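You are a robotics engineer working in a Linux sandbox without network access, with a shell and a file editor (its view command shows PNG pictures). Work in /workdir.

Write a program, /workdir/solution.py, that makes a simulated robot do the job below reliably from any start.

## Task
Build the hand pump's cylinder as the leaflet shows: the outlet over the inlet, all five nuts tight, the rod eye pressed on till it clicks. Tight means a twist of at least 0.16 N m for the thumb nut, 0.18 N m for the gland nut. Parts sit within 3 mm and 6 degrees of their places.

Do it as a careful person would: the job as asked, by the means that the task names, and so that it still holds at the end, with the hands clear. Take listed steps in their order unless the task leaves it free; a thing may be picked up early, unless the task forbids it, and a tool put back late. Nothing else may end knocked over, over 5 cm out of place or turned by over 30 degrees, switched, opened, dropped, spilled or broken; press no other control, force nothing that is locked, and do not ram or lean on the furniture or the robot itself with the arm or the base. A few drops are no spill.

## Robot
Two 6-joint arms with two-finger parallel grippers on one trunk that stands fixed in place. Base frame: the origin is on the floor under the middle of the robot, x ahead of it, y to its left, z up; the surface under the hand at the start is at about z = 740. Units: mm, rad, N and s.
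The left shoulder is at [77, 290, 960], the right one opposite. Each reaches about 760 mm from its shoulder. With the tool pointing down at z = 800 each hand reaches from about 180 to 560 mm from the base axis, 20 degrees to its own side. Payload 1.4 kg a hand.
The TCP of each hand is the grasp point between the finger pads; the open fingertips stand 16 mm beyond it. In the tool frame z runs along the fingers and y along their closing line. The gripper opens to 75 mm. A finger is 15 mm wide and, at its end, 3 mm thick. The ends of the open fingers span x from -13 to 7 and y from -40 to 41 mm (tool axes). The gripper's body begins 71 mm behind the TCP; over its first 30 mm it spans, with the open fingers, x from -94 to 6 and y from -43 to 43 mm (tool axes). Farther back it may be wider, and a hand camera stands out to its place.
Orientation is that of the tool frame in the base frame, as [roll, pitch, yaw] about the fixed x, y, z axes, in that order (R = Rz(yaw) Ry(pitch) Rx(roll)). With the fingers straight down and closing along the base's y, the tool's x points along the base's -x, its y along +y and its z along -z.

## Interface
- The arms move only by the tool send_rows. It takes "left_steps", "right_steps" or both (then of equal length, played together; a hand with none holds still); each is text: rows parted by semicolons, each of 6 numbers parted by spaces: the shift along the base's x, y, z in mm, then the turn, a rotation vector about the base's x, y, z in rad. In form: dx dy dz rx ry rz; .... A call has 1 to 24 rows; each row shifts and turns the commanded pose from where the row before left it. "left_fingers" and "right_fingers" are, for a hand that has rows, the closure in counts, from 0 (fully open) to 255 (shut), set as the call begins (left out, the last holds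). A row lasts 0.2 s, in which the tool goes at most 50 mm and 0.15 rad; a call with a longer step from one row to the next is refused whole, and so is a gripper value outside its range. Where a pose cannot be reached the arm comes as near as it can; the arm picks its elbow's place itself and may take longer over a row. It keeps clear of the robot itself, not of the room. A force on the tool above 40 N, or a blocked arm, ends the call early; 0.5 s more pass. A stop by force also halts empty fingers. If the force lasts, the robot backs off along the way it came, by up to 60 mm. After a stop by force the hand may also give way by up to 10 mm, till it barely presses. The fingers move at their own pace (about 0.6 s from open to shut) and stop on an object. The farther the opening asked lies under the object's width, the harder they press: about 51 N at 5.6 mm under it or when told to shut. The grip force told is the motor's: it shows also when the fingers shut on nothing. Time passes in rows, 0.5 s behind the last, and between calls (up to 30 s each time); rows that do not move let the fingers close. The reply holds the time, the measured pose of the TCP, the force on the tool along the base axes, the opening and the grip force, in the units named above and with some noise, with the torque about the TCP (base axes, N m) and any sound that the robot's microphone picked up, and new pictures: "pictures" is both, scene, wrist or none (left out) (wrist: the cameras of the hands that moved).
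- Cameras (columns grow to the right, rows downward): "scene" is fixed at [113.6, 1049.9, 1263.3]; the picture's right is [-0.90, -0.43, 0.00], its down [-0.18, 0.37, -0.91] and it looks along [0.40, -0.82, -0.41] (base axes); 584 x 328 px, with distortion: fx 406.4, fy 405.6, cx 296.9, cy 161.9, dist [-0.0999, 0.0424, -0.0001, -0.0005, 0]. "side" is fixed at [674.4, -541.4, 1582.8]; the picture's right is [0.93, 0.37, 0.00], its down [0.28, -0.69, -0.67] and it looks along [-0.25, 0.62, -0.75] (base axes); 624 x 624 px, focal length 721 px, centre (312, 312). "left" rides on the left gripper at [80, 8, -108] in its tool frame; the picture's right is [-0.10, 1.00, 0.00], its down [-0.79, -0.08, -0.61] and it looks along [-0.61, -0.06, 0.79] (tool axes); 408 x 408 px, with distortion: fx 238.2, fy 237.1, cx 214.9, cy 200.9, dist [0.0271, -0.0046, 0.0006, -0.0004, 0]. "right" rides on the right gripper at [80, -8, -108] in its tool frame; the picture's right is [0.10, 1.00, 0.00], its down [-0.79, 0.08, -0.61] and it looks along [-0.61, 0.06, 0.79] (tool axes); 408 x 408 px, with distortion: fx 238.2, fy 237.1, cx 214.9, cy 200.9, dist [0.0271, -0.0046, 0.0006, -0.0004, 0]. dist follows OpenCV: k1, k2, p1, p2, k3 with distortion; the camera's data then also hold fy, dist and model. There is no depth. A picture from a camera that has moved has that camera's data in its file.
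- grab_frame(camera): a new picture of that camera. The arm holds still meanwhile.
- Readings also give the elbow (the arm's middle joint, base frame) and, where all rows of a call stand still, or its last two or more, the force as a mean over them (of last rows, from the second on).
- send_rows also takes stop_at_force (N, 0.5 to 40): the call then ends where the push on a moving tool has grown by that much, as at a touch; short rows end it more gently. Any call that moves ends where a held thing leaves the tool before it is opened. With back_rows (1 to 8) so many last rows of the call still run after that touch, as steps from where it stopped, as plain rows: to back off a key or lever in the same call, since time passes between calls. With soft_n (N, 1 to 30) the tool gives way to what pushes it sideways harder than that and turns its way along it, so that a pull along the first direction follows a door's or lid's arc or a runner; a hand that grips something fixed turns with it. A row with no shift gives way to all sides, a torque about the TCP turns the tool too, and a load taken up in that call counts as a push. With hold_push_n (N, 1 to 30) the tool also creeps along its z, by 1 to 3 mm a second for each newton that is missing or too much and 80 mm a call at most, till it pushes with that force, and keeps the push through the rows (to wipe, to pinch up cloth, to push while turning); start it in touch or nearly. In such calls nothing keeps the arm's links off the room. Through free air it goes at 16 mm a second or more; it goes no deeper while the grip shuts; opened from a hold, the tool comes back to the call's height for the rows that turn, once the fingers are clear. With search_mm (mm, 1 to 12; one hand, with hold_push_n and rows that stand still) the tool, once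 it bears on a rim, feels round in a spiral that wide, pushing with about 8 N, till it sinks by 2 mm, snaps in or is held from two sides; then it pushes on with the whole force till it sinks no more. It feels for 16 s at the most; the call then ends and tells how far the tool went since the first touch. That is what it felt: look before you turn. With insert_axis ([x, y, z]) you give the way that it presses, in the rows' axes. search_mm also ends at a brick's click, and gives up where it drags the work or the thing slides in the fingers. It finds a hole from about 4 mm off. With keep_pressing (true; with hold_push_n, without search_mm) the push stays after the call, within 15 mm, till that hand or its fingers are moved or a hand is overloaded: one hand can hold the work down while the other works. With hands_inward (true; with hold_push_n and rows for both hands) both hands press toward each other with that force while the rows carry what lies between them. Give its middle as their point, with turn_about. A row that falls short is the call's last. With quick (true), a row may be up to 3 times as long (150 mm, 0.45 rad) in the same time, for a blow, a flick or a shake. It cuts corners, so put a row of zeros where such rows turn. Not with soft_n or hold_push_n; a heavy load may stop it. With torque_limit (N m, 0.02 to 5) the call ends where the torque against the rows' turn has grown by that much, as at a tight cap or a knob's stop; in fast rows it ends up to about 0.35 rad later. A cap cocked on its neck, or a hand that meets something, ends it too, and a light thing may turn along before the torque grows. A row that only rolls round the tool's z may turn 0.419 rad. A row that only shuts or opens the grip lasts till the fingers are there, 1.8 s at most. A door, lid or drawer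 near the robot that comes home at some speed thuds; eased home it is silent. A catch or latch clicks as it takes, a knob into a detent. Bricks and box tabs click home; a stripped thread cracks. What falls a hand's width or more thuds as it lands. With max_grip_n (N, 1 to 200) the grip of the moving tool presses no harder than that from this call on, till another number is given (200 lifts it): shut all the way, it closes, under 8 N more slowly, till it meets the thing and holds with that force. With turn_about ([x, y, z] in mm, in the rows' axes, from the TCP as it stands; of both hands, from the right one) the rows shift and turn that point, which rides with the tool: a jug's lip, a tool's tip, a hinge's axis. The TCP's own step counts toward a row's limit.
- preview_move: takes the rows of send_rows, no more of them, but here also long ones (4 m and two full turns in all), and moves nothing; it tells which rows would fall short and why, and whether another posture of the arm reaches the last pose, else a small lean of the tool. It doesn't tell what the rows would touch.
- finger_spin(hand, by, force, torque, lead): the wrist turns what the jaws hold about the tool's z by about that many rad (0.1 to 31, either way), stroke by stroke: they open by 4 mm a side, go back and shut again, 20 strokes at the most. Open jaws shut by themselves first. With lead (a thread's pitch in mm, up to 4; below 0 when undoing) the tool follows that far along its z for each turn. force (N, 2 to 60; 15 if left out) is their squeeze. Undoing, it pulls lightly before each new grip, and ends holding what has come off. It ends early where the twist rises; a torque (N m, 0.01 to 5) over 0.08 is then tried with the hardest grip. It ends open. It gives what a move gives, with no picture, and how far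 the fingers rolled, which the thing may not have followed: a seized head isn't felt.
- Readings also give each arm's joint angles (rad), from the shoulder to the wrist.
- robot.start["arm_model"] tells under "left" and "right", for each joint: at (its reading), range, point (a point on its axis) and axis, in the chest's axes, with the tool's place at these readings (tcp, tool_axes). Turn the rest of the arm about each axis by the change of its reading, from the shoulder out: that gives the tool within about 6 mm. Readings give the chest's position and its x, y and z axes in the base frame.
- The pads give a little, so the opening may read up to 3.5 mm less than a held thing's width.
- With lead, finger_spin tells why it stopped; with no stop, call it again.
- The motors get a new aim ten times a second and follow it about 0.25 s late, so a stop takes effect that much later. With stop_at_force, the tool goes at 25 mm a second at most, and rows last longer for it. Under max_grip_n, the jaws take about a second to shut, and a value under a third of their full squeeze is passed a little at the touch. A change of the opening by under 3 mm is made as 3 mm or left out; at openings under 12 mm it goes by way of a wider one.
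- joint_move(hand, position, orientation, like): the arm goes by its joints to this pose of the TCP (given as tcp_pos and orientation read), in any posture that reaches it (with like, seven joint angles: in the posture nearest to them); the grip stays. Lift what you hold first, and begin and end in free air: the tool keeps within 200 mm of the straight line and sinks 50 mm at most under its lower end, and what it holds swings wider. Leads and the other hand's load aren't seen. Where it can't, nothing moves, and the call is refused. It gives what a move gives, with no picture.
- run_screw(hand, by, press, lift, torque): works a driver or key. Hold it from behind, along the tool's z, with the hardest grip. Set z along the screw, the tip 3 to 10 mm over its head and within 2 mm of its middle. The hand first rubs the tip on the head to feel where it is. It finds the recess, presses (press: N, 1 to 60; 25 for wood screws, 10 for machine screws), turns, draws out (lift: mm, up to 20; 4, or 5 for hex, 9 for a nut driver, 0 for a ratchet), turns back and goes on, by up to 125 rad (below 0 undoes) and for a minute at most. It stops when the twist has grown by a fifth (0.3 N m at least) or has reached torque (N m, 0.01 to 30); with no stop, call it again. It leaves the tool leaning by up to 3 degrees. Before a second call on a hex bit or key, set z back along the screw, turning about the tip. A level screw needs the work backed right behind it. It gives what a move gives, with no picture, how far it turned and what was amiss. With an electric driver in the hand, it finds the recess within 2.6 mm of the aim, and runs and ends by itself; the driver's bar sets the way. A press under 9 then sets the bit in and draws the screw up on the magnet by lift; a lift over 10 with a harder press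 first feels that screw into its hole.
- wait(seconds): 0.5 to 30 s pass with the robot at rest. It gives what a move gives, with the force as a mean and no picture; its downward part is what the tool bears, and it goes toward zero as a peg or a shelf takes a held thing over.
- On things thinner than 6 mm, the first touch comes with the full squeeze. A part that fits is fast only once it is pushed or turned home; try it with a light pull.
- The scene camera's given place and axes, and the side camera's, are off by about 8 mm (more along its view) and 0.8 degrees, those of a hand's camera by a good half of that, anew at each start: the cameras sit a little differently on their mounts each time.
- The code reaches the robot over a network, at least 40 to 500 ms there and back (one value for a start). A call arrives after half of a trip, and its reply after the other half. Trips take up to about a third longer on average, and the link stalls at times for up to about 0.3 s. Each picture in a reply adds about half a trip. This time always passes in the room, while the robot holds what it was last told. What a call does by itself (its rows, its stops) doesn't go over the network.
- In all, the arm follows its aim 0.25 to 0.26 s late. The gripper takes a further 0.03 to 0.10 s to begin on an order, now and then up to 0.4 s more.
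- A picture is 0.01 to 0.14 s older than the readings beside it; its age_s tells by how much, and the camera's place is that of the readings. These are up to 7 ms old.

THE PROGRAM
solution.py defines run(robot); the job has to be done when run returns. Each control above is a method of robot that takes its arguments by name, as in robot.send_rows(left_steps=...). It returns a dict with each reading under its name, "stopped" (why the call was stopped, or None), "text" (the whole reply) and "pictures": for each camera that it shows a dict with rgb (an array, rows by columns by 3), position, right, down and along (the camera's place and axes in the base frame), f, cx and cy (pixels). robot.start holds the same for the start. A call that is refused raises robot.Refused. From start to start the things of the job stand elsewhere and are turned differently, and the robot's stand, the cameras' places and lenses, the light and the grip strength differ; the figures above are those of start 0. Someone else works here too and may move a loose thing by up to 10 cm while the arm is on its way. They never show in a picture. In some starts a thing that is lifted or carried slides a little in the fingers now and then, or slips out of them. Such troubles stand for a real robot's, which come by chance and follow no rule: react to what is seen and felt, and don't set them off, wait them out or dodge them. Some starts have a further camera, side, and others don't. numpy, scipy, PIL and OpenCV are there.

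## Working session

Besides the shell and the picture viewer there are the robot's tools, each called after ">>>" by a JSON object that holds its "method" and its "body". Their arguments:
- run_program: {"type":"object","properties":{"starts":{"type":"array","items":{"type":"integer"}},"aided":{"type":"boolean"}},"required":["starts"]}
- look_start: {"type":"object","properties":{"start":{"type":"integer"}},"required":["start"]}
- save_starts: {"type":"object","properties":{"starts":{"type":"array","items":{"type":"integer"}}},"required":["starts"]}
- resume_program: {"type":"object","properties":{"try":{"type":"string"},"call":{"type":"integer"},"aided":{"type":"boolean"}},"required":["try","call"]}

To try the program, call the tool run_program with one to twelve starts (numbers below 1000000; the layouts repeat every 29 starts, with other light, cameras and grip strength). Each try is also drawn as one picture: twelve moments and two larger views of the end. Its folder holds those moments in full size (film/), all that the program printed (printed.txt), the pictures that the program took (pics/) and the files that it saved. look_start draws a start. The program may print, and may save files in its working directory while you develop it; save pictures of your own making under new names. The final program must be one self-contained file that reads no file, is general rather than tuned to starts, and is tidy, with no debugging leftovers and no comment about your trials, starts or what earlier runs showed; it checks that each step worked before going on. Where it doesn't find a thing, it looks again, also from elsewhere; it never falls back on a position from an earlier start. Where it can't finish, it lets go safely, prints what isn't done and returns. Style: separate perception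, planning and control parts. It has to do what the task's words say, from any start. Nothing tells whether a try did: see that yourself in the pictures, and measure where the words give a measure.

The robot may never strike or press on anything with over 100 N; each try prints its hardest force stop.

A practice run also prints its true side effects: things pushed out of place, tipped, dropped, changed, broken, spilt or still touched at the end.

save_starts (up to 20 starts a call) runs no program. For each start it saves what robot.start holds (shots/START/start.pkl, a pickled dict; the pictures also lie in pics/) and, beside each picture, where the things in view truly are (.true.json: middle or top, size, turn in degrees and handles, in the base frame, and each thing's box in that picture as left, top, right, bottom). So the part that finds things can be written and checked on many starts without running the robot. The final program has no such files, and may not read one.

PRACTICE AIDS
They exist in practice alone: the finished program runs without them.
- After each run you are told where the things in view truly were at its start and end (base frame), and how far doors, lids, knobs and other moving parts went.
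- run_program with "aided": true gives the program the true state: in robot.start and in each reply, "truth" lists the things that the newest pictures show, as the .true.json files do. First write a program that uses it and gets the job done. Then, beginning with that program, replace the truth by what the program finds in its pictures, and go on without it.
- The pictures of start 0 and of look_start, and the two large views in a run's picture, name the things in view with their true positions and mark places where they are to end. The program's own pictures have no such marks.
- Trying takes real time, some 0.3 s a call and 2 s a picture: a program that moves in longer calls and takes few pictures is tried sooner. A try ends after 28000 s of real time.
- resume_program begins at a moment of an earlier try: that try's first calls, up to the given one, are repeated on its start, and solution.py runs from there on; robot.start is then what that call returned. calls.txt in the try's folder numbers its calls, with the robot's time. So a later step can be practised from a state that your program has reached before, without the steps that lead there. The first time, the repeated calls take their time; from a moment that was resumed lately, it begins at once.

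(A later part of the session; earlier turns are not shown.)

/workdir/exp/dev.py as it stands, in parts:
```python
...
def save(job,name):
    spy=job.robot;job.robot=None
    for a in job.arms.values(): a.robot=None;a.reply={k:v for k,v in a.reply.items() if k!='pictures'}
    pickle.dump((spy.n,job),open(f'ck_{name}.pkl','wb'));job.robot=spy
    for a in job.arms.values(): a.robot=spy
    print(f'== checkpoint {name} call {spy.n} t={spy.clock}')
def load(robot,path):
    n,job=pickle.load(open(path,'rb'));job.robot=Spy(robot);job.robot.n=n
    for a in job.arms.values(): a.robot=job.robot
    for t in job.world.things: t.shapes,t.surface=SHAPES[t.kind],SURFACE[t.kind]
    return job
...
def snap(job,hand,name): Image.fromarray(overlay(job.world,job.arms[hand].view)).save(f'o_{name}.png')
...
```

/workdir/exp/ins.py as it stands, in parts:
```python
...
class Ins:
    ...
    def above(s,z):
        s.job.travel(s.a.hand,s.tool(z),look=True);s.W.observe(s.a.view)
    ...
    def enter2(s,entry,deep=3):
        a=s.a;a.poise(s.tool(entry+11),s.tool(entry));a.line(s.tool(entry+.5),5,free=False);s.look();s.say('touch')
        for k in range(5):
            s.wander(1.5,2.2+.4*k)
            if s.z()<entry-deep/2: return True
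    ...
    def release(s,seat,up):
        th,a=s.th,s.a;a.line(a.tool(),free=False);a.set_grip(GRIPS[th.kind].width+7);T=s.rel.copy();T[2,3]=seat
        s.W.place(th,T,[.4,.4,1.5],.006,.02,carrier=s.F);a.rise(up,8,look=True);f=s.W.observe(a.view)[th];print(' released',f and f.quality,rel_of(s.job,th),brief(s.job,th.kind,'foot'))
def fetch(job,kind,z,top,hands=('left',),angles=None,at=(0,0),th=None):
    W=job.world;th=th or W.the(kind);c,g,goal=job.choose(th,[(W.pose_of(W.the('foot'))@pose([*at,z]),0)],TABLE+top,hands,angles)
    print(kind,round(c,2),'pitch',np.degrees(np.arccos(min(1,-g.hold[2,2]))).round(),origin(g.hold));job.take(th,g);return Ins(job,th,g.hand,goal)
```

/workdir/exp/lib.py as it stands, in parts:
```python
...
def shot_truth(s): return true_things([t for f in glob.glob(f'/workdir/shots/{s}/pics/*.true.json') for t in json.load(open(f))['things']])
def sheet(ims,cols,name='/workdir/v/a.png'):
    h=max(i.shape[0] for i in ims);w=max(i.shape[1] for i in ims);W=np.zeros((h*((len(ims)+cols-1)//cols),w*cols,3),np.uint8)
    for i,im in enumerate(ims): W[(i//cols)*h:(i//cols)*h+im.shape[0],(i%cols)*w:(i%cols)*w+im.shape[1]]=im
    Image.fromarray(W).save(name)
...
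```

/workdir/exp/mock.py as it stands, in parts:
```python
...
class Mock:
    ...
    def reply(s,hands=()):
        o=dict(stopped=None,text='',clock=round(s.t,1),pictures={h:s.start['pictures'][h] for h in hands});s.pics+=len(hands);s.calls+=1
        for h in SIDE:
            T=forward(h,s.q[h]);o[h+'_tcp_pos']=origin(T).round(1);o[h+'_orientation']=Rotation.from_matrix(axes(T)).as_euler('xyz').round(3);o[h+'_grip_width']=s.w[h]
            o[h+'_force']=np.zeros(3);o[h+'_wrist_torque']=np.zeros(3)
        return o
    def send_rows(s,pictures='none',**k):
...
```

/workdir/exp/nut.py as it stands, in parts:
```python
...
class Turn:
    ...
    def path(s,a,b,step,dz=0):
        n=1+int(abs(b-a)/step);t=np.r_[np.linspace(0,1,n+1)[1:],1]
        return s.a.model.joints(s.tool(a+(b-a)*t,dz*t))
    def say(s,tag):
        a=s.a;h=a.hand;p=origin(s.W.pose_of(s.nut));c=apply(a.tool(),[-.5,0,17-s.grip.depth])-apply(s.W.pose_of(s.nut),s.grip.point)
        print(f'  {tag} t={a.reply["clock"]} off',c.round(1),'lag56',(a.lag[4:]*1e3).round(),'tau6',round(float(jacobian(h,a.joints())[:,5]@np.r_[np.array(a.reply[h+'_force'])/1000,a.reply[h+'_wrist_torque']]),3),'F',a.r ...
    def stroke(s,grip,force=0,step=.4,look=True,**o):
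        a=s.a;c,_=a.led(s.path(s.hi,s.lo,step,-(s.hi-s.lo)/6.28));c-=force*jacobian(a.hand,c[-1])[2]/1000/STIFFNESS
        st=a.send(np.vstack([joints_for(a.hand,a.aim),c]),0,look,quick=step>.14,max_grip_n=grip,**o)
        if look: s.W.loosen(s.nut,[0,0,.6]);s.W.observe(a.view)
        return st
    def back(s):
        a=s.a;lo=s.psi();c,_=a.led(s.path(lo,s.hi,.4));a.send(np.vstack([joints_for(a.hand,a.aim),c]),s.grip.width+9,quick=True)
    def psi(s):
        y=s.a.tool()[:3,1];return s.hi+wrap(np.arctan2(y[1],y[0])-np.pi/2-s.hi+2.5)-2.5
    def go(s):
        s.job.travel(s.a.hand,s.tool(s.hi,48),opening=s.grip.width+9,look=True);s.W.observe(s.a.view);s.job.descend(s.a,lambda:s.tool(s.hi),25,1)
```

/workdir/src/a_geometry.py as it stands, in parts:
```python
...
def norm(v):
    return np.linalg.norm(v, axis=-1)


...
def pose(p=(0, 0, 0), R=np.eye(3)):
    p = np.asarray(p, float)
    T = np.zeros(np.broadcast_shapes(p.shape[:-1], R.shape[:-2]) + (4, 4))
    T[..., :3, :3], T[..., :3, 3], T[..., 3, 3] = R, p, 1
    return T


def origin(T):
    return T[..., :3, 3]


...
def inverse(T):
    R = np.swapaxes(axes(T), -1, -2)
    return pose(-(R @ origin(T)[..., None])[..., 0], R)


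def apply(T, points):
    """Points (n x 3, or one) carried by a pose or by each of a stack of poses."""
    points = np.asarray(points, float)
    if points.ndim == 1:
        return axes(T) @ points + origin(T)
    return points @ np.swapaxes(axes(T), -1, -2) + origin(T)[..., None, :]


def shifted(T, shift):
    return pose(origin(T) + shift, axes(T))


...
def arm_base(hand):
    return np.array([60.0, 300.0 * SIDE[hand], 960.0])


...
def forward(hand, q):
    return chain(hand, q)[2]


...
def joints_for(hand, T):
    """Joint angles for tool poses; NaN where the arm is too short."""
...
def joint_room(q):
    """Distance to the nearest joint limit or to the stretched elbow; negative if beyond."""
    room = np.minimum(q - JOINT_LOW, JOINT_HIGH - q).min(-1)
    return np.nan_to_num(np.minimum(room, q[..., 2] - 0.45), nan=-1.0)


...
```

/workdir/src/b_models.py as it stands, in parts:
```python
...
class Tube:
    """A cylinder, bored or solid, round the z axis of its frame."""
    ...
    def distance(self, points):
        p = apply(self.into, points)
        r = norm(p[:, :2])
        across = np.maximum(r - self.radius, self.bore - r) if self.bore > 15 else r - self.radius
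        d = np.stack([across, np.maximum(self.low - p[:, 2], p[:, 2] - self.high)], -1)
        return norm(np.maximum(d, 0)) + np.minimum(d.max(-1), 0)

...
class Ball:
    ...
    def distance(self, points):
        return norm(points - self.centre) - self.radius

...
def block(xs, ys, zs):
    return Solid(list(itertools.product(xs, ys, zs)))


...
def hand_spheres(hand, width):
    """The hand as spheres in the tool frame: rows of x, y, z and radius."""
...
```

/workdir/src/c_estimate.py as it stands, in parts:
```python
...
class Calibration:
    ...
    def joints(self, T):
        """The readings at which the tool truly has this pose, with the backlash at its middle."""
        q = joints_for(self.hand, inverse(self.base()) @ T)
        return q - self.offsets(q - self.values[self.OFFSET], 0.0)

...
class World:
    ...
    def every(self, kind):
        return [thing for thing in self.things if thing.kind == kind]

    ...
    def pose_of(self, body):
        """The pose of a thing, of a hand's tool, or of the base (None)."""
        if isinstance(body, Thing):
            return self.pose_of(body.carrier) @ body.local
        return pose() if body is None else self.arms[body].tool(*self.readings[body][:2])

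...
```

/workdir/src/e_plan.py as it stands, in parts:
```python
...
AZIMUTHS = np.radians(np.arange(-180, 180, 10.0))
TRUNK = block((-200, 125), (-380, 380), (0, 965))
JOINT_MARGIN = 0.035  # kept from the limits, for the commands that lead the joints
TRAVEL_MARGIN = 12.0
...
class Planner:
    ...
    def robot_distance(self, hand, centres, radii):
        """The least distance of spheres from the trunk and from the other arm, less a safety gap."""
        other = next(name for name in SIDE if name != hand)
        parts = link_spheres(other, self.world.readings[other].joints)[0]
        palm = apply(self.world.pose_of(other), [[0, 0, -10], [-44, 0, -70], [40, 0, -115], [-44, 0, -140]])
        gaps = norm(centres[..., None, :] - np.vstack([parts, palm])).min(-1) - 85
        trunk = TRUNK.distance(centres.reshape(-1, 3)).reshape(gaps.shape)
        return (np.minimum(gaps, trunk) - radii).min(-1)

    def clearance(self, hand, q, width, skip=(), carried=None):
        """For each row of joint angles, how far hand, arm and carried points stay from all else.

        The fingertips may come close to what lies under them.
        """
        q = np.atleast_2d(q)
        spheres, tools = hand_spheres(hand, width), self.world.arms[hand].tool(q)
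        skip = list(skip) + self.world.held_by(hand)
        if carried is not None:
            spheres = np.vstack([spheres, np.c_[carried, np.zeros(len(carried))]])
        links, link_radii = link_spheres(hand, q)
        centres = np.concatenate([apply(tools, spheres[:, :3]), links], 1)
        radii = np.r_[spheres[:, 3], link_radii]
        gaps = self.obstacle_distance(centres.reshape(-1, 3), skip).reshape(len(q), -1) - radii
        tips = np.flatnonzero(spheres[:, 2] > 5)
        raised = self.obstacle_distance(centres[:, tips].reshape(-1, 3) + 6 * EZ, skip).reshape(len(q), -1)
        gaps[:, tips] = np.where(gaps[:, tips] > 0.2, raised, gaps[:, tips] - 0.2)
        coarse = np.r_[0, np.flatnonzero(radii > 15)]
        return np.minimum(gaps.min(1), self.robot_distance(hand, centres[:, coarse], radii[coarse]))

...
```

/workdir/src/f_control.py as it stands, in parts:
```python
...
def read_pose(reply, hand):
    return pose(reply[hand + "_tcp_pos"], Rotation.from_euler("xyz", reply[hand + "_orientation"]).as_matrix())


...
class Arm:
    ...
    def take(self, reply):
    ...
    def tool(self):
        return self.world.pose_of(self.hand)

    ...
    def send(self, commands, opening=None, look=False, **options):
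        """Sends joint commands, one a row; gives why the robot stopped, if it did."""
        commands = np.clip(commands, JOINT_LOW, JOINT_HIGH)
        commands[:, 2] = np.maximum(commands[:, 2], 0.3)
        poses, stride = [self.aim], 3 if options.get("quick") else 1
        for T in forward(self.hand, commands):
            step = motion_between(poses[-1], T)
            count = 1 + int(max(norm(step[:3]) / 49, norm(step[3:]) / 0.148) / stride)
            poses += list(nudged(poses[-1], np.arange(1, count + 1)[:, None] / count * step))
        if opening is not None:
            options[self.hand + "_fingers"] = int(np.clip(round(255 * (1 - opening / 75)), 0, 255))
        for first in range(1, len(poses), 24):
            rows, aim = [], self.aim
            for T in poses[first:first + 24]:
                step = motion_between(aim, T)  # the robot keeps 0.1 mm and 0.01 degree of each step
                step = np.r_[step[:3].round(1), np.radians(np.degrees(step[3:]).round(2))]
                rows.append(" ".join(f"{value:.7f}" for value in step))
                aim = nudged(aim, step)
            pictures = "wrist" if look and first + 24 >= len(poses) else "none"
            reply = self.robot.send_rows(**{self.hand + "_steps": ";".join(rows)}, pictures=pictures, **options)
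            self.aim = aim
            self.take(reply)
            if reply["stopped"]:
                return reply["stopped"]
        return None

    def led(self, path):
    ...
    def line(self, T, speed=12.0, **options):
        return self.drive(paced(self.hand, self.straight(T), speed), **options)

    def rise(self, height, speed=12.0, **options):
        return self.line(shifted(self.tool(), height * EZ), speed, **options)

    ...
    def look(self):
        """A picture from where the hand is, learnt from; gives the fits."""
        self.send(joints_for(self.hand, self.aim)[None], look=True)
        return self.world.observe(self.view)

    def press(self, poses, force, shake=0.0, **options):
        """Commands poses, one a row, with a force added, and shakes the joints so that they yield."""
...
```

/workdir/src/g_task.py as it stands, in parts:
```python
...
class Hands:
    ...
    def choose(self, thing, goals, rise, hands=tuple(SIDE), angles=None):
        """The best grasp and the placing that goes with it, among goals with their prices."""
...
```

>>> {"method": "resume_program", "body": {"try": "022_start26", "call": 441, "aided": true}}

```text
start 26: the program ran to its end; ended at 1264 s after 155 calls; force stops 0; side effects: pump nut is still touched; picture: runs/024_start26/film.png
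truly, at the start (base frame, mm): valve ball middle [371.0, -73.0, 761.0], turned -136.0 degrees; barrel seal middle [415.0, 43.0, 762.0], turned 3.0 degrees; clear barrel middle [407.0, 551.0, 797.0], turned -161.0 degrees; pump piston middle [521.0, 286.0, 821.0], turned 180.0 degrees; valve disc middle [422.0, -41.0, 762.0], turned 3.0 degrees; cylinder head middle [351.0, 408.0, 757.0], turned -161.0 degrees; gland seal middle [354.0, 55.0, 762.0], turned 3.0 degrees; rubber buffer middle [199.0, 60.0, 745.0], turned 130.0 degrees; thumb nut middle [347.0, 126.0, 747.0], turned 96.0 degrees; thumb nut middle [506.0, -69.0, 747.0], turned 87.0 degrees; thumb nut middle [239.0, 246.0, 747.0], turned 70.0 degrees; thumb nut middle [222.0, -40.0, 747.0], turned -83.0 degrees; gland nut middle [539.0, 133.0, 748.0], turned 156.0 degrees; rod eye middle [374.0, -151.0, 756.0], turned -85.0 degrees; parts board middle [361.0, -30.0, 752.0], turned -87.0 degrees; cylinder foot middle [375.0, 228.0, 824.0], turned -90.0 degrees
truly, at the end (base frame, mm): barrel seal middle [376.0, 240.0, 765.0], turned 25.0 degrees; clear barrel middle [375.0, 240.0, 825.0], turned 161.0 degrees; pump piston middle [376.0, 240.0, 866.0], turned 171.0 degrees; valve disc middle [375.0, 241.0, 802.0], turned 10.0 degrees; cylinder head middle [376.0, 227.0, 895.0], turned -90.0 degrees; gland seal middle [356.0, 55.0, 762.0], turned 3.0 degrees; rubber buffer middle [199.0, 60.0, 745.0], turned 130.0 degrees; thumb nut middle [409.0, 206.0, 903.0], turned -72.0 degrees; thumb nut middle [409.0, 274.0, 904.0], turned -16.0 degrees; thumb nut middle [270.0, 259.0, 747.0], turned 63.0 degrees; thumb nut middle [341.0, 207.0, 904.0], turned 119.0 degrees; gland nut middle [539.0, 133.0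, 748.0], turned 156.0 degrees; rod eye middle [374.0, -151.0, 756.0], turned -83.0 degrees; cylinder foot middle [375.0, 228.0, 824.0], turned -90.0 degrees; parts board middle [363.0, -30.0, 752.0], turned -87.0 degrees; pump leaflet middle [625.0, 568.0, 873.0], turned -93.0 degrees
== checkpoint pre_tight call 581 t=1241.6
  gripped t=1243.4 off [0.2 0.3 1.1] lag56 [ 7. -7.] tau6 -0.033 F [0.9, 1.3, 8.7] Tz -0.02 w 21.6 [409, 274, 904] z897 tilt0 yaw25.0
  -0.06 -0.046 foot [-90.0] t=1244.9 off [0.3 0.3 0.8] lag56 [-11. -24.] tau6 0.051 F [-3.6, 0.0, -0.2] Tz 0.15 w 21.6 [409, 274, 904] z897 tilt0 yaw24.0
  -0.12 -0.104 foot [-90.0] t=1246.3 off [0.  0.4 1. ] lag56 [-13. -26.] tau6 0.004 F [-2.8, 1.5, -0.9] Tz 0.13 w 21.6 [409, 274, 904] z897 tilt0 yaw21.0
  -0.18 -0.166 foot [-90.0] t=1247.8 off [0.5 0.2 0.8] lag56 [-10. -23.] tau6 -0.026 F [-4.8, 1.2, -1.0] Tz 0.13 w 21.6 [409, 274, 904] z897 tilt0 yaw19.0
  -0.24 -0.220 foot [-90.0] t=1249.2 off [0.7 0.3 0.8] lag56 [-12. -29.] tau6 0.115 F [-2.5, 0.3, -1.0] Tz 0.18 w 21.6 [409, 274, 904] z897 tilt0 yaw17.0
  -0.30 -0.279 foot [-90.0] t=1250.6 off [0.8 0.4 0.7] lag56 [-11. -29.] tau6 0.128 F [-3.3, 0.7, 0.0] Tz 0.22 w 21.6 [409, 274, 904] z897 tilt0 yaw14.0
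  -0.36 -0.344 foot [-90.0] t=1252.1 off [0.9 0.5 0.6] lag56 [-11. -25.] tau6 0.095 F [-4.1, 1.4, -0.6] Tz 0.22 w 21.6 [409, 274, 904] z897 tilt0 yaw10.0
  -0.42 -0.396 foot [-90.0] t=1253.5 off [0.9 0.5 0.7] lag56 [-10. -31.] tau6 0.151 F [-2.4, 0.6, -0.5] Tz 0.21 w 21.6 [409, 274, 904] z897 tilt0 yaw7.0
  -0.48 -0.457 foot [-90.0] t=1255.0 off [0.5 0.6 0.6] lag56 [-11. -31.] tau6 0.125 F [-2.7, 1.0, -1.2] Tz 0.2 w 21.6 [409, 274, 904] z897 tilt0 yaw4.0
  -0.54 -0.518 foot [-90.0] t=1256.4 off [0.7 0.7 0.4] lag56 [-10. -29.] tau6 0.073 F [-4.0, 2.3, -0.1] Tz 0.21 w 21.6 [409, 274, 904] z897 tilt0 yaw1.0
  -0.60 -0.577 foot [-90.0] t=1257.8 off [0.7 0.7 0.4] lag56 [-12. -31.] tau6 0.1 F [-2.6, 1.9, -0.7] Tz 0.2 w 21.6 [409, 274, 904] z897 tilt0 yaw-3.0
  -0.66 -0.639 foot [-90.0] t=1259.3 off [0.6 0.9 0.4] lag56 [-10. -28.] tau6 0.224 F [-1.8, -0.3, -0.7] Tz 0.22 w 21.6 [409, 274, 904] z897 tilt0 yaw-6.0
  -0.72 -0.693 foot [-90.0] t=1260.7 off [0.4 0.7 0.4] lag56 [ -8. -32.] tau6 0.161 F [-2.0, 0.8, -1.4] Tz 0.2 w 21.6 [409, 274, 904] z897 tilt0 yaw-9.0
  -0.78 -0.757 foot [-90.0] t=1262.2 off [0.7 0.8 0.7] lag56 [ 13. -29.] tau6 0.228 F [-0.7, 0.1, 0.2] Tz 0.23 w 21.6 [409, 274, 904] z897 tilt0 yaw-12.0
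  -0.84 -0.818 foot [-90.0] t=1263.7 off [1.1 0.6 0.6] lag56 [ 10. -30.] tau6 0.212 F [2.4, 0.5, 4.5] Tz 0.24 w 21.6 [409, 274, 904] z897 tilt0 yaw-16.0
```

```bash
cd /workdir && python - <<'E'
import sys;sys.path.insert(0,'exp')
from lib import *
import re
out=pickle.load(open('runs/024_start26/preview.pkl','rb'));print(out[4][2][:700])
tab={}
for (hd,z,roll,pitch),Ts,t in out:
    m=re.findall(r"row (\d+): ([^;]*);",t);body=[int(a) for a,b in m if 'body' in b]
    q=joints_for('left',np.array(Ts));room=joint_room(q);lim=340-10*np.argmax(room<0) if (room<0).any() else 0
    tab.setdefault((z,roll,pitch),[]).append(f"{340-10*(body[0]-1) if body else 0:4d}/{lim:3d}")
for k,v in tab.items(): print(k,*v)
E
```

```text
left hand would fall short: row 1, 2, 3, 4, 5, 6, 7, 8, 9, 10, 11, 12, 13, 14, 15, 16, 17, 18, 19, 20, 21, 22, 23 (row 1: the arm would meet the robot's body; short by 143.0 mm and 0.122 rad; no clear posture reaches the last pose from here)
(760, -90, -20)  340/  0  290/  0  160/  0  120/  0  170/  0
(760, -90, 0)  340/  0  310/  0  180/  0  140/  0  190/  0
(760, -90, 25)  340/220  340/220  210/220    0/220  210/220
(760, 0, -20)  340/  0  200/  0    0/  0    0/  0  150/  0
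(760, 0, 0)  340/  0  210/  0  140/  0  140/  0  170/  0
(760, 0, 25)  340/180  300/180  250/180  240/180  300/180
(760, 90, -20)  340/  0  190/  0  130/  0  140/  0    0/  0
(760, 90, 0)  340/  0  200/  0  150/  0  160/  0    0/  0
(760, 90, 25)  340/220  330/220  210/220    0/220    0/220
(860, -90, -20)  340/  0  190/  0  130/  0  130/  0  170/  0
(860, -90, 0)  340/  0  200/  0  130/  0  120/  0  170/  0
(860, -90, 25)  340/  0  220/  0  140/  0  130/  0  170/  0
(860, 0, -20)  340/  0  190/  0  120/  0  120/  0  170/  0
(860, 0, 0)  340/  0  190/  0  160/  0  160/  0  170/  0
(860, 0, 25)  340/  0  200/  0  200/  0  200/  0  200/  0
(860, 90, -20)  340/  0  190/  0  130/  0  130/  0    0/  0
(860, 90, 0)  340/  0  190/  0  130/  0  120/  0    0/  0
(860, 90, 25)  340/  0  190/  0  130/  0  130/  0    0/  0
(960, -90, -20)    0/340    0/340    0/340    0/340    0/340
(960, -90, 0)    0/  0    0/  0    0/  0    0/  0    0/  0
(960, -90, 25)    0/  0    0/  0    0/  0    0/  0    0/  0
(960, 0, -20)    0/340    0/340    0/340    0/340    0/340
(960, 0, 0)    0/  0    0/  0    0/  0    0/  0    0/  0
(960, 0, 25)  160/  0  160/  0  160/  0  160/  0  160/  0
(960, 90, -20)    0/340    0/340    0/340    0/340    0/340
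(960, 90, 0)    0/  0    0/  0    0/  0    0/  0    0/  0
(960, 90, 25)    0/  0    0/  0    0/  0    0/  0    0/  0
```

```bash
cd /workdir && cat > /tmp/a.py <<'E'
import sys;sys.path.insert(0,'exp')
from lib import *
import re
from scipy.optimize import differential_evolution
out=pickle.load(open('runs/024_start26/preview.pkl','rb'));S=hand_spheres('left',40);S=S[(S[:,3]>0)|(np.arange(len(S))%9==0)];S=S[(S[:,3]>6)|(np.arange(len(S))%3==0)]
P=[];B=[];K=[]
for key,Ts,t in out:
    m=re.findall(r"row (\d+): ([^;]*);",t);first=int(m[0][0])-1 if m else 23;body=bool(m) and 'body' in m[0][1]
    for k in range(max(0,first-2),min(23,first+body)):
        P.append(apply(Ts[k],S[:,:3]));B.append(k==first);K.append((key,340-10*k))
P=np.array(P);B=np.array(B);R=S[:,3];print(len(B),B.sum())
def boxd(lo,hi): 
    d=np.maximum(np.array(lo)-P,P-np.array(hi));return (norm(np.maximum(d,0))+np.minimum(d.max(-1),0)-R).min(1)
def parts(x):
    r=norm(P[...,:2]-[60,300]);d=np.stack([r-x[2],P[...,2]-x[3]],-1)
    return np.stack([boxd([-500,-x[7],0],[x[0],x[7],x[1]]),(norm(np.maximum(d,0))+np.minimum(d.max(-1),0)-R).min(1),boxd([-500,-x[5],0],[x[4],x[5],x[6]])])
def cost(x):
    d=parts(x).min(0);return np.where(B,np.clip(d,0,40)*3,np.clip(-d,0,40)).sum()
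r=differential_evolution(cost,[(80,220),(740,900),(30,130),(850,1000),(50,220),(50,380),(800,1000),(330,600)],seed=0,maxiter=60,popsize=8,tol=1e-3);print(r.x,r.fun)
d=parts(r.x);dm=d.min(0)
print('blocked',np.percentile(dm[B],[50,90,100]),'free',np.percentile(dm[~B],[0,5,20]))
for i in np.flatnonzero(np.where(B,dm>4,dm<-25)): print(K[i],B[i],d[:,i])
E
python /tmp/a.py
```

```text
270 85
[ 166.03  860.     59.99 1000.     85.66  136.96  949.07  434.4 ] 331.3172913283171
blocked [-5.89  0.42 13.05] free [-13.36  -5.26   0.02]
((-50, 860, 90, -20), 190) True [  5.09 105.85  41.16]
((-50, 960, 0, 25), 160) True [89.07 13.05 66.07]
((-20, 960, 0, 25), 160) True [ 98.04  13.05 137.97]
((10, 960, 0, 25), 160) True [106.58  13.05 177.94]
((45, 960, 0, 25), 160) True [ 88.06  13.05 193.21]
```

```bash
cd /workdir && cat > /tmp/a.py <<'E'
import sys;sys.path.insert(0,'exp')
from nut import *
job=pickle.load(open('runs/021_start26/ck_nut_down.pkl','rb'))[1];W=job.world;F=W.the('foot')
nut=min([t for t in W.every('thumb nut') if t.carrier is None],key=lambda t:norm(origin(t.local)[:2]-(239,246)))
c,g,goal=job.choose(nut,[(W.pose_of(F)@pose([-34,-34,161]),0)],TABLE+190,('left',))
for dz in (32,0):
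    q=job.planner.joints('left',shifted(g.tool,dz*EZ));T=forward('left',q);print(q,origin(T),T[:3,0],T[:3,2]);S=hand_spheres('left',40);P=apply(T,S[:,:3]);i=np.argmin(P[:,0]-S[:,3]);print(P[i],S[i])
E
python /tmp/a.py
```

```text
[ 0.46  0.1   2.57  0.46  1.56 -0.77] [236.71 243.86 791.29] [-0.33  0.94 -0.02] [ 0.   -0.02 -1.  ]
[198.59 232.06 881.33] [  0. -40. -90.   6.]
[ 0.46  0.24  2.6   0.29  1.56 -0.77] [236.31 243.86 759.36] [-0.33  0.94 -0.02] [ 0.   -0.02 -1.  ]
[198.18 232.06 849.4 ] [  0. -40. -90.   6.]
```

```bash
cd /workdir && python - <<'E'
import sys;sys.path.insert(0,'exp')
from lib import *
fs=sorted(glob.glob('runs/022_start26/pics/*left.json'),key=lambda f:int(os.path.basename(f).split('_')[0]))
for f in fs[1:4]:
    j=json.load(open(f));C=pose(j['position'],np.array([j['right'],j['down'],j['along']]).T);T=C@inverse(MOUNTS['left']);print(f,origin(T),T[:3,0],T[:3,2],joints_for('left',T))
im=[np.array(Image.open(f[:-5]+'.png').convert('RGB')) for f in fs[2:4]]+[np.array(Image.open('start0/pics/000_scene.png').convert('RGB'))]
sheet([(255*(i/255.)**.5).astype(np.uint8) for i in im],3)
E
```

```text
runs/022_start26/pics/326_left.json [199.23 208.87 813.06] [-0.36  0.92 -0.11] [-0.04 -0.14 -0.99] [ 0.6  -0.07  2.6   0.56  1.44 -0.6 ]
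runs/022_start26/pics/337_left.json [240.33 242.46 790.81] [-0.34  0.94 -0.02] [ 0.03 -0.02 -1.  ] [ 0.47  0.1   2.57  0.44  1.57 -0.76]
runs/022_start26/pics/338_left.json [338.87 275.83 947.82] [-0.86 -0.51  0.  ] [-0. -0. -1.] [0.   0.18 1.76 1.21 1.57 0.54]
```

View /workdir/v/a.png

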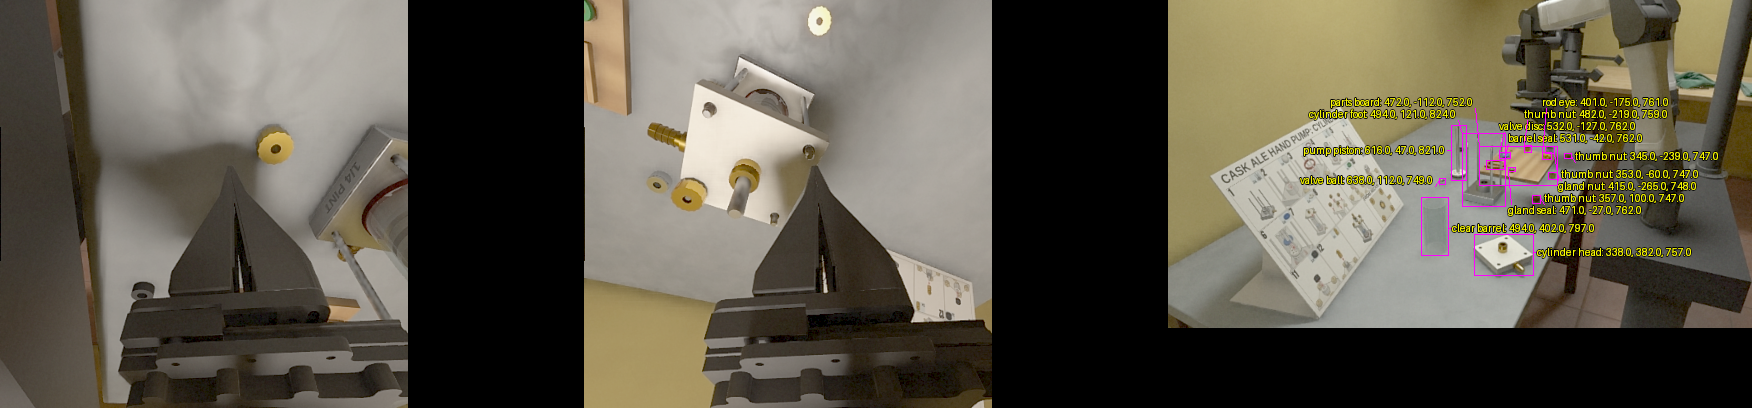

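```bash
cd /workdir && python - <<'E'
s=open('src/e_plan.py').read()
s=s.replace("TRUNK = block((-200, 125), (-380, 380), (0, 965))\n","STAND = [block((-200, 170), (-440, 440), (0, 862)), block((-200, 95), (-150, 150), (0, 955))] + [\n    Tube(74, -200, 40, frame=pose(arm_base(hand))) for hand in SIDE]\n")
s=s.replace("trunk = TRUNK.distance(centres.reshape(-1, 3)).reshape(gaps.shape)","trunk = np.min([part.distance(centres.reshape(-1, 3)) for part in STAND], 0).reshape(gaps.shape)")
s=s.replace("coarse = np.r_[0, np.flatnonzero(radii > 15)]","coarse = np.r_[0, np.flatnonzero(radii > 15), np.flatnonzero(radii == 6)[::3]]")
open('src/e_plan.py','w').write(s)
s=open('src/f_control.py').read()
s=s.replace('''            if reply["stopped"]:
                return reply["stopped"]
        return None
''','''            if "out of reach" in reply["text"]:
                self.hold_here()
                return "out of reach"
            if reply["stopped"]:
                return reply["stopped"]
        return None

    def hold_here(self):
        """Makes the measured pose the commanded one."""
        self.aim = read_pose(self.reply, self.hand)
        self.take(self.robot.joint_move(hand=self.hand, position=list(origin(self.aim)),
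                                        orientation=list(self.reply[self.hand + "_orientation"])))
''')
open('src/f_control.py','w').write(s)
E
cat > exp/x2.py <<'E'
from nut import *
def yaws(job): return [(x[0][0],x[2]['yaw']) for x in job.robot.truth if x[0]=='foot' or x[0]=='thumb nut' and x[2]['centre'][2]>800]
def run(robot):
    job=load(robot,'/workdir/runs/024_start26/ck_pre_tight.pkl');W=job.world;F=W.the('foot');a=job.arms['left']
    nut=min([t for t in W.every('thumb nut') if t.carrier is F],key=lambda t:norm(origin(t.local)[:2]-[-34,34]))
    t=Turn(job,nut);t.back()
    for lim,grip in ((.1,30),(.15,40),(.2,50),(.2,50),(.25,50),(.3,50),(.4,60),(.5,60)):
        st=t.stroke(grip,0,.08,torque_limit=lim);t.say(f'lim {lim} turned {t.psi()-t.hi:.2f} {yaws(job)}');t.back()
E
```

```text
(no output)
```

>>> {"method": "resume_program", "body": {"try": "024_start26", "call": 581, "aided": true}}

```text
start 26: the program ran to its end; ended at 1308 s after 19 calls; force stops 0; side effects: none; picture: runs/025_start26/film.png
truly, at the start (base frame, mm): valve ball middle [371.0, -73.0, 761.0], turned -136.0 degrees; barrel seal middle [415.0, 43.0, 762.0], turned 3.0 degrees; clear barrel middle [407.0, 551.0, 797.0], turned -161.0 degrees; pump piston middle [521.0, 286.0, 821.0], turned 180.0 degrees; valve disc middle [422.0, -41.0, 762.0], turned 3.0 degrees; cylinder head middle [351.0, 408.0, 757.0], turned -161.0 degrees; gland seal middle [354.0, 55.0, 762.0], turned 3.0 degrees; rubber buffer middle [199.0, 60.0, 745.0], turned 130.0 degrees; thumb nut middle [347.0, 126.0, 747.0], turned 96.0 degrees; thumb nut middle [506.0, -69.0, 747.0], turned 87.0 degrees; thumb nut middle [239.0, 246.0, 747.0], turned 70.0 degrees; thumb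 nut middle [222.0, -40.0, 747.0], turned -83.0 degrees; gland nut middle [539.0, 133.0, 748.0], turned 156.0 degrees; rod eye middle [374.0, -151.0, 756.0], turned -85.0 degrees; parts board middle [361.0, -30.0, 752.0], turned -87.0 degrees; cylinder foot middle [375.0, 228.0, 824.0], turned -90.0 degrees
truly, at the end (base frame, mm): barrel seal middle [376.0, 240.0, 765.0], turned 25.0 degrees; clear barrel middle [375.0, 241.0, 825.0], turned 161.0 degrees; pump piston middle [376.0, 240.0, 866.0], turned 171.0 degrees; valve disc middle [375.0, 241.0, 802.0], turned 10.0 degrees; cylinder head middle [376.0, 228.0, 895.0], turned -90.0 degrees; gland seal middle [356.0, 55.0, 762.0], turned 3.0 degrees; rubber buffer middle [199.0, 60.0, 745.0], turned 130.0 degrees; thumb nut middle [409.0, 206.0, 903.0], turned -74.0 degrees; thumb nut middle [409.0, 274.0, 904.0], turned 179.0 degrees; thumb nut middle [270.0, 259.0, 747.0], turned 63.0 degrees; thumb nut middle [341.0, 207.0, 904.0], turned 115.0 degrees; gland nut middle [539.0, 133.0, 748.0], turned 156.0 degrees; rod eye middle [374.0, -151.0, 756.0], turned -83.0 degrees; cylinder foot middle [375.0, 228.0, 824.0], turned -90.0 degrees; parts board middle [363.0, -30.0, 752.0], turned -87.0 degrees; pump leaflet middle [625.0, 568.0, 873.0], turned -93.0 degrees
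[583] stopped in row 5 (left hand): the torque grew by the amount asked; the commanded pose is now the measured one
  lim 0.1 turned -1.20 [('t', -75.0), ('t', 25.0), ('t', 114.0), ('f', -90.0)] t=1246.0 off [ 0.4 -0.4 46.2] lag56 [0. 0.] tau6 -0.097 F [0.5, -0.3, -0.4] Tz -0.12 w 21.6 
[585] stopped in row 5 (left hand): the torque grew by the amount asked; the commanded pose is now the measured one
  lim 0.15 turned -1.20 [('t', -75.0), ('t', 24.0), ('t', 114.0), ('f', -90.0)] t=1250.4 off [ 0.4 -0.4 46. ] lag56 [0. 0.] tau6 -0.062 F [-0.1, -1.3, 0.5] Tz -0.1 w 21.4 
[587] stopped in row 8 (left hand): the torque grew by the amount asked; the commanded pose is now the measured one
  lim 0.2 turned -1.20 [('t', -74.0), ('t', 14.0), ('t', 115.0), ('f', -90.0)] t=1255.6 off [ 0.4 -0.4 45.9] lag56 [0. 0.] tau6 -0.265 F [-0.1, 1.2, 0.6] Tz -0.22 w 21.2 
[589] stopped in row 4 (left hand): the torque grew by the amount asked; the commanded pose is now the measured one
  lim 0.2 turned -1.20 [('t', -74.0), ('t', 9.0), ('t', 115.0), ('f', -90.0)] t=1259.2 off [ 0.4 -0.4 45.8] lag56 [0. 0.] tau6 -0.099 F [0.0, -0.4, 0.8] Tz -0.11 w 21.4 
[591] stopped in row 5 (left hand): the torque grew by the amount asked; the commanded pose is now the measured one
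  lim 0.25 turned -1.20 [('t', -74.0), ('t', 1.0), ('t', 115.0), ('f', -90.0)] t=1263.1 off [ 0.4 -0.4 45.8] lag56 [0. 0.] tau6 -0.209 F [1.1, -0.3, 2.1] Tz -0.25 w 21.2 
  lim 0.3 turned -3.23 [('t', -74.0), ('t', -164.0), ('t', 115.0), ('f', -90.0)] t=1279.9 off [ 0.3 -0.8 -0.8] lag56 [  0. -91.] tau6 0.141 F [3.4, 1.0, 1.1] Tz 0.29 w 21.8 [409, 274, 904] z896 tilt0 yaw-164.0
[596] stopped in row 10 (left hand): the torque grew by the amount asked; the commanded pose is now the measured one
  lim 0.4 turned -3.23 [('t', -74.0), ('t', -168.0), ('t', 115.0), ('f', -90.0)] t=1287.0 off [ 0.3 -0.8 -0.8] lag56 [0. 0.] tau6 -0.127 F [0.8, 1.0, 1.4] Tz -0.08 w 21.4 
  lim 0.5 turned -3.26 [('t', -74.0), ('t', 179.0), ('t', 115.0), ('f', -90.0)] t=1303.8 off [ 0.3 -1.1 -1.1] lag56 [ -3. -59.] tau6 0.218 F [3.5, -0.4, 1.3] Tz 0.36 w 21.2 [409, 274, 904] z896 tilt0 yaw179.0
```

```bash
cd /workdir && python - <<'E'
s=open('src/f_control.py').read()
s=s.replace('''            if "out of reach" in reply["text"]:
                self.hold_here()
                return "out of reach"
            if reply["stopped"]:
                return reply["stopped"]
        return None
''','''            stopped = reply["stopped"]
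            if "out of reach" in reply["text"]:
                self.hold_here()
                stopped = "out of reach"
            if stopped:
                if look:
                    self.take(self.robot.send_rows(**{self.hand + "_steps": "0 0 0 0 0 0"}, pictures="wrist"))
                return stopped
        return None
''')
open('src/f_control.py','w').write(s)
E
cat > exp/x2.py <<'E'
from nut import *
def run(robot):
    job=load(robot,'/workdir/runs/024_start26/ck_pre_tight.pkl');W=job.world;F=W.the('foot');a=job.arms['left']
    a.rise(50)
    s=fetch(job,'gland seal',176,220);s.above(220);s.enter2(206.5,4);a.line(s.tool(175),5,free=False);s.look();s.say('low')
    for f in (2,5):
        a.press([s.tool(s.z()-2)]*5,-f*EZ,1);s.look();s.say(f)
    s.release(s.z(),50);snap(job,'left','a');save(job,'gland_seal')
    s=fetch(job,'gland nut',170,220);s.above(220);s.enter2(206.5,4);a.line(s.tool(182),5,free=False);s.look();s.say('low')
    for f in (0,2,2,5):
        a.press([s.tool(s.z()-4)]*5,-f*EZ,1);s.look();s.say(f)
    s.release(s.z(),50);snap(job,'left','b');save(job,'gland_on')
    nut=s.th;t=Turn(job,nut);t.go()
    for k in range(14):
        st=t.stroke(25,3*(k<2),torque_limit=.12);t.say(f'{k} z={nut.local[2,3]:.1f}');t.back()
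        if st: break
    save(job,'gland_down')
E
cat > /tmp/a.py <<'E'
import sys;sys.path.insert(0,'exp')
from lib import *
cands=[]
for run,s in (('005_start0',0),('004_start0',0),('004_start4',4),('004_start6',6),('011_start26',26)):
    c=[np.array(t['centre']) for k,T,t in shot_truth(s) if k=='eye'][0];L=[]
    for f in sorted(glob.glob(f'runs/{run}/pics/*.json')):
        if 'true' in f or not('left' in f or 'right' in f): continue
        j=json.load(open(f));d=c-np.array(j['position']);x,y,z=[d@np.array(j[k]) for k in('right','down','along')]
        u,v=j['cx']+j['f']*x/z,j['cy']+j['f']*y/z
        if z>0 and 30<u<378 and 30<v<200: L.append((z,f,u,v,z))
    cands+=sorted(L)[:3]
cands.sort();ims=[]
for c,f,u,v,z in cands[:10]:
    im=np.array(Image.open(f[:-5]+'.png').convert('RGB'));r=int(238*38/z)
    ims.append(cv2.resize((255*(cv2.getRectSubPix(im,(2*r,2*r),(u,v))/255.)**.6).astype(np.uint8),(300,300),interpolation=cv2.INTER_CUBIC));print(f,round(z))
sheet(ims,5)
for s in range(29): print(s,[(t['centre'],t['foot_top_z'],t['tilt']) for k,T,t in shot_truth(s) if k=='eye'][:1],end=';')
E
python /tmp/a.py | tr -d ' ' | sed 's/\.0//g'
```

```text
runs/005_start0/pics/058_right.json103
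runs/005_start0/pics/056_right.json153
runs/005_start0/pics/055_right.json155
runs/011_start26/pics/023_left.json216
runs/004_start0/pics/055_right.json267
runs/004_start0/pics/051_right.json273
runs/011_start26/pics/013_right.json278
runs/011_start26/pics/020_right.json287
runs/004_start4/pics/030_left.json300
runs/004_start0/pics/056_right.json301
0[([401,-175,761],[752,770],90)];1[([237,-180,749],[739,759],90)];2[([625,-103,749],[740,758],90)];3[([345,-180,749],[739,759],90)];4[([483,21,761],[752,770],90)];5[([333,-250,755],[737,773],62)];6[([645,-82,749],[740,758],90)];7[([370,-149,749],[740,758],90)];8[([379,1,761],[752,770],90)];9[([564,194,749],[740,758],90)];10[([526,-433,749],[740,758],90)];11[([672,-228,749],[740,758],90)];12[([413,-12,761],[751,771],90)];13[([624,87,749],[740,758],90)];14[([560,-22,748],[734,763],99)];15[([431,17,749],[740,758],90)];16[([505,-237,761],[752,770],90)];17[([575,-299,749],[740,758],90)];18[([592,-133,749],[740,758],90)];19[([635,-251,749],[740,758],90)];20[([340,-185,749],[740,758],90)];21[([521,-14,749],[740,758],90)];22[([350,-440,749],[740,758],90)];23[([645,-17,749],[740,758],90)];24[([428,-373,749],[740,758],90)];25[([401,-89,761],[752,770],90)];26[([374,-151,756],[739,773],57)];27[([457,-379,749],[740,758],90)];28[([660,-14,749],[740,758],90)];
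```

>>> {"method": "resume_program", "body": {"try": "024_start26", "call": 581, "aided": true}}

```text
start 26: the program ran to its end; ended at 1379 s after 57 calls; force stops 0; side effects: none; picture: runs/026_start26/film.png
truly, at the start (base frame, mm): valve ball middle [371.0, -73.0, 761.0], turned -136.0 degrees; barrel seal middle [415.0, 43.0, 762.0], turned 3.0 degrees; clear barrel middle [407.0, 551.0, 797.0], turned -161.0 degrees; pump piston middle [521.0, 286.0, 821.0], turned 180.0 degrees; valve disc middle [422.0, -41.0, 762.0], turned 3.0 degrees; cylinder head middle [351.0, 408.0, 757.0], turned -161.0 degrees; gland seal middle [354.0, 55.0, 762.0], turned 3.0 degrees; rubber buffer middle [199.0, 60.0, 745.0], turned 130.0 degrees; thumb nut middle [347.0, 126.0, 747.0], turned 96.0 degrees; thumb nut middle [506.0, -69.0, 747.0], turned 87.0 degrees; thumb nut middle [239.0, 246.0, 747.0], turned 70.0 degrees; thumb nut middle [222.0, -40.0, 747.0], turned -83.0 degrees; gland nut middle [539.0, 133.0, 748.0], turned 156.0 degrees; rod eye middle [374.0, -151.0, 756.0], turned -85.0 degrees; parts board middle [361.0, -30.0, 752.0], turned -87.0 degrees; cylinder foot middle [375.0, 228.0, 824.0], turned -90.0 degrees
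truly, at the end (base frame, mm): barrel seal middle [376.0, 240.0, 765.0], turned 25.0 degrees; clear barrel middle [375.0, 240.0, 825.0], turned 161.0 degrees; pump piston middle [376.0, 240.0, 866.0], turned 83.0 degrees; valve disc middle [376.0, 240.0, 803.0], turned -79.0 degrees; cylinder head middle [376.0, 227.0, 895.0], turned -90.0 degrees; gland seal middle [376.0, 239.0, 923.0], turned -72.0 degrees; rubber buffer middle [199.0, 60.0, 745.0], turned 130.0 degrees; thumb nut middle [409.0, 206.0, 903.0], turned -74.0 degrees; thumb nut middle [409.0, 274.0, 904.0], turned 26.0 degrees; thumb nut middle [270.0, 259.0, 747.0], turned 63.0 degrees; thumb nut middle [341.0, 207.0, 904.0], turned 114.0 degrees; gland nut middle [376.0, 239.0, 921.0], turned -158.0 degrees; rod eye middle [374.0, -151.0, 756.0], turned -83.0 degrees; cylinder foot middle [375.0, 228.0, 824.0], turned -90.0 degrees; parts board middle [363.0, -30.0, 752.0], turned -87.0 degrees; pump leaflet middle [625.0, 568.0, 873.0], turned -93.0 degrees
ld (np.float64(0.85), np.float64(6.8)) [-1.48 -0.   -0.74 -0.    0.    0.  ] 18.6
  touch [-0.2, -1.2, 1.5] [ -1.84   1.65 206.63   0.11   0.14] [376, 242, 950] z948 tilt0 yaw38.0
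  wander [2.9, -0.2, 2.6] [ -2.82   0.64 205.96   1.02   0.  ] [374, 243, 949] z947 tilt1 yaw38.0
  wander [-1.7, 1.8, 0.3] [  0.73   1.91 203.62  -0.49   0.3 ] [376, 240, 947] z944 tilt1 yaw38.0
  low [1.6, -0.5, 10.1] [  0.4    2.73 182.09  -0.04  -0.47] [377, 240, 925] z923 tilt1 yaw38.0
  2 [-0.2, 0.1, 3.0] [  0.51   2.52 182.     0.07  -0.5 ] [376, 240, 925] z923 tilt1 yaw38.0
  5 [-0.1, -0.5, 6.4] [  0.47   2.4  181.87   0.06  -0.35] [376, 240, 925] z923 tilt1 yaw38.0
 released 0.814043746928487 [  0.12   0.33 184.39   0.24   0.16] gland seal [376, 240, 925] z923 tilt1 | foot [375, 228, 824] z740 tilt0
== checkpoint gland_seal call 604 t=1294.2
gland nut 1.39 pitch 10.0 [ 1.75  0.   19.35]
  hover gland nut (np.float64(0.79), np.float64(0.1))
  miss [ 0.4  -0.46  0.88] width 28.4
  held (np.float64(0.81), np.float64(2.1)) [-0.07  0.09 -0.24 -0.    0.01  0.  ] 28.4
  touch [2.4, -0.5, 1.4] [  2.35  -1.76 206.66  -0.01   0.21] [373, 238, 955] z946 tilt3 yaw157.0
  wander [2.4, -1.5, -0.2] [ -2.5   -4.32 202.76  -0.26   1.06] [371, 243, 951] z942 tilt2 yaw157.0
  low [-0.3, 1.0, 12.0] [ -2.55  -4.42 192.89   0.63   0.48] [370, 242, 942] z932 tilt3 yaw157.0
  0 [-1.7, 0.5, 1.6] [ -2.3   -4.57 193.54   0.78   0.15] [371, 242, 942] z932 tilt3 yaw157.0
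  2 [-1.2, -0.8, 3.2] [ -1.96  -4.22 193.63   0.81   0.28] [371, 242, 942] z933 tilt2 yaw157.0
  2 [-0.9, 0.3, 2.1] [ -1.76  -3.89 193.63   0.93   0.42] [371, 242, 942] z933 tilt2 yaw157.0
  5 [-2.4, 0.3, 5.4] [ -1.68  -3.83 193.51   0.8    0.68] [371, 242, 942] z933 tilt2 yaw157.0
 released 0.5197116183356626 [ -0.62  -0.47 189.04  -0.11   0.11] gland nut [374, 241, 940] z926 tilt26 | foot [375, 228, 824] z740 tilt0
== checkpoint gland_on call 628 t=1344.1
  0 z=190.4 t=1358.4 off [ 1.1 -1.5 -0.5] lag56 [ -7. -30.] tau6 -0.021 F [1.6, -0.4, 2.2] Tz 0.05 w 28.4 [376, 240, 938] z923 tilt19 yaw-78.0
  1 z=190.1 t=1369.0 off [ 1.1 -0.9 -0.9] lag56 [-14. -25.] tau6 0.035 F [1.0, -0.6, 3.5] Tz 0.09 w 9.2 [376, 239, 921] z910 tilt8 yaw-157.0
[636] stopped in row 4 (left hand): the torque grew by the amount asked; the commanded pose is now the measured one
  2 z=188.1 t=1376.9 off [ 2.  -1.6  2.6] lag56 [ -0. -56.] tau6 -0.004 F [0.8, -0.2, 1.2] Tz -0.04 w 9.0 [376, 239, 921] z911 tilt6 yaw-158.0
== checkpoint gland_down call 638 t=1378.9
```

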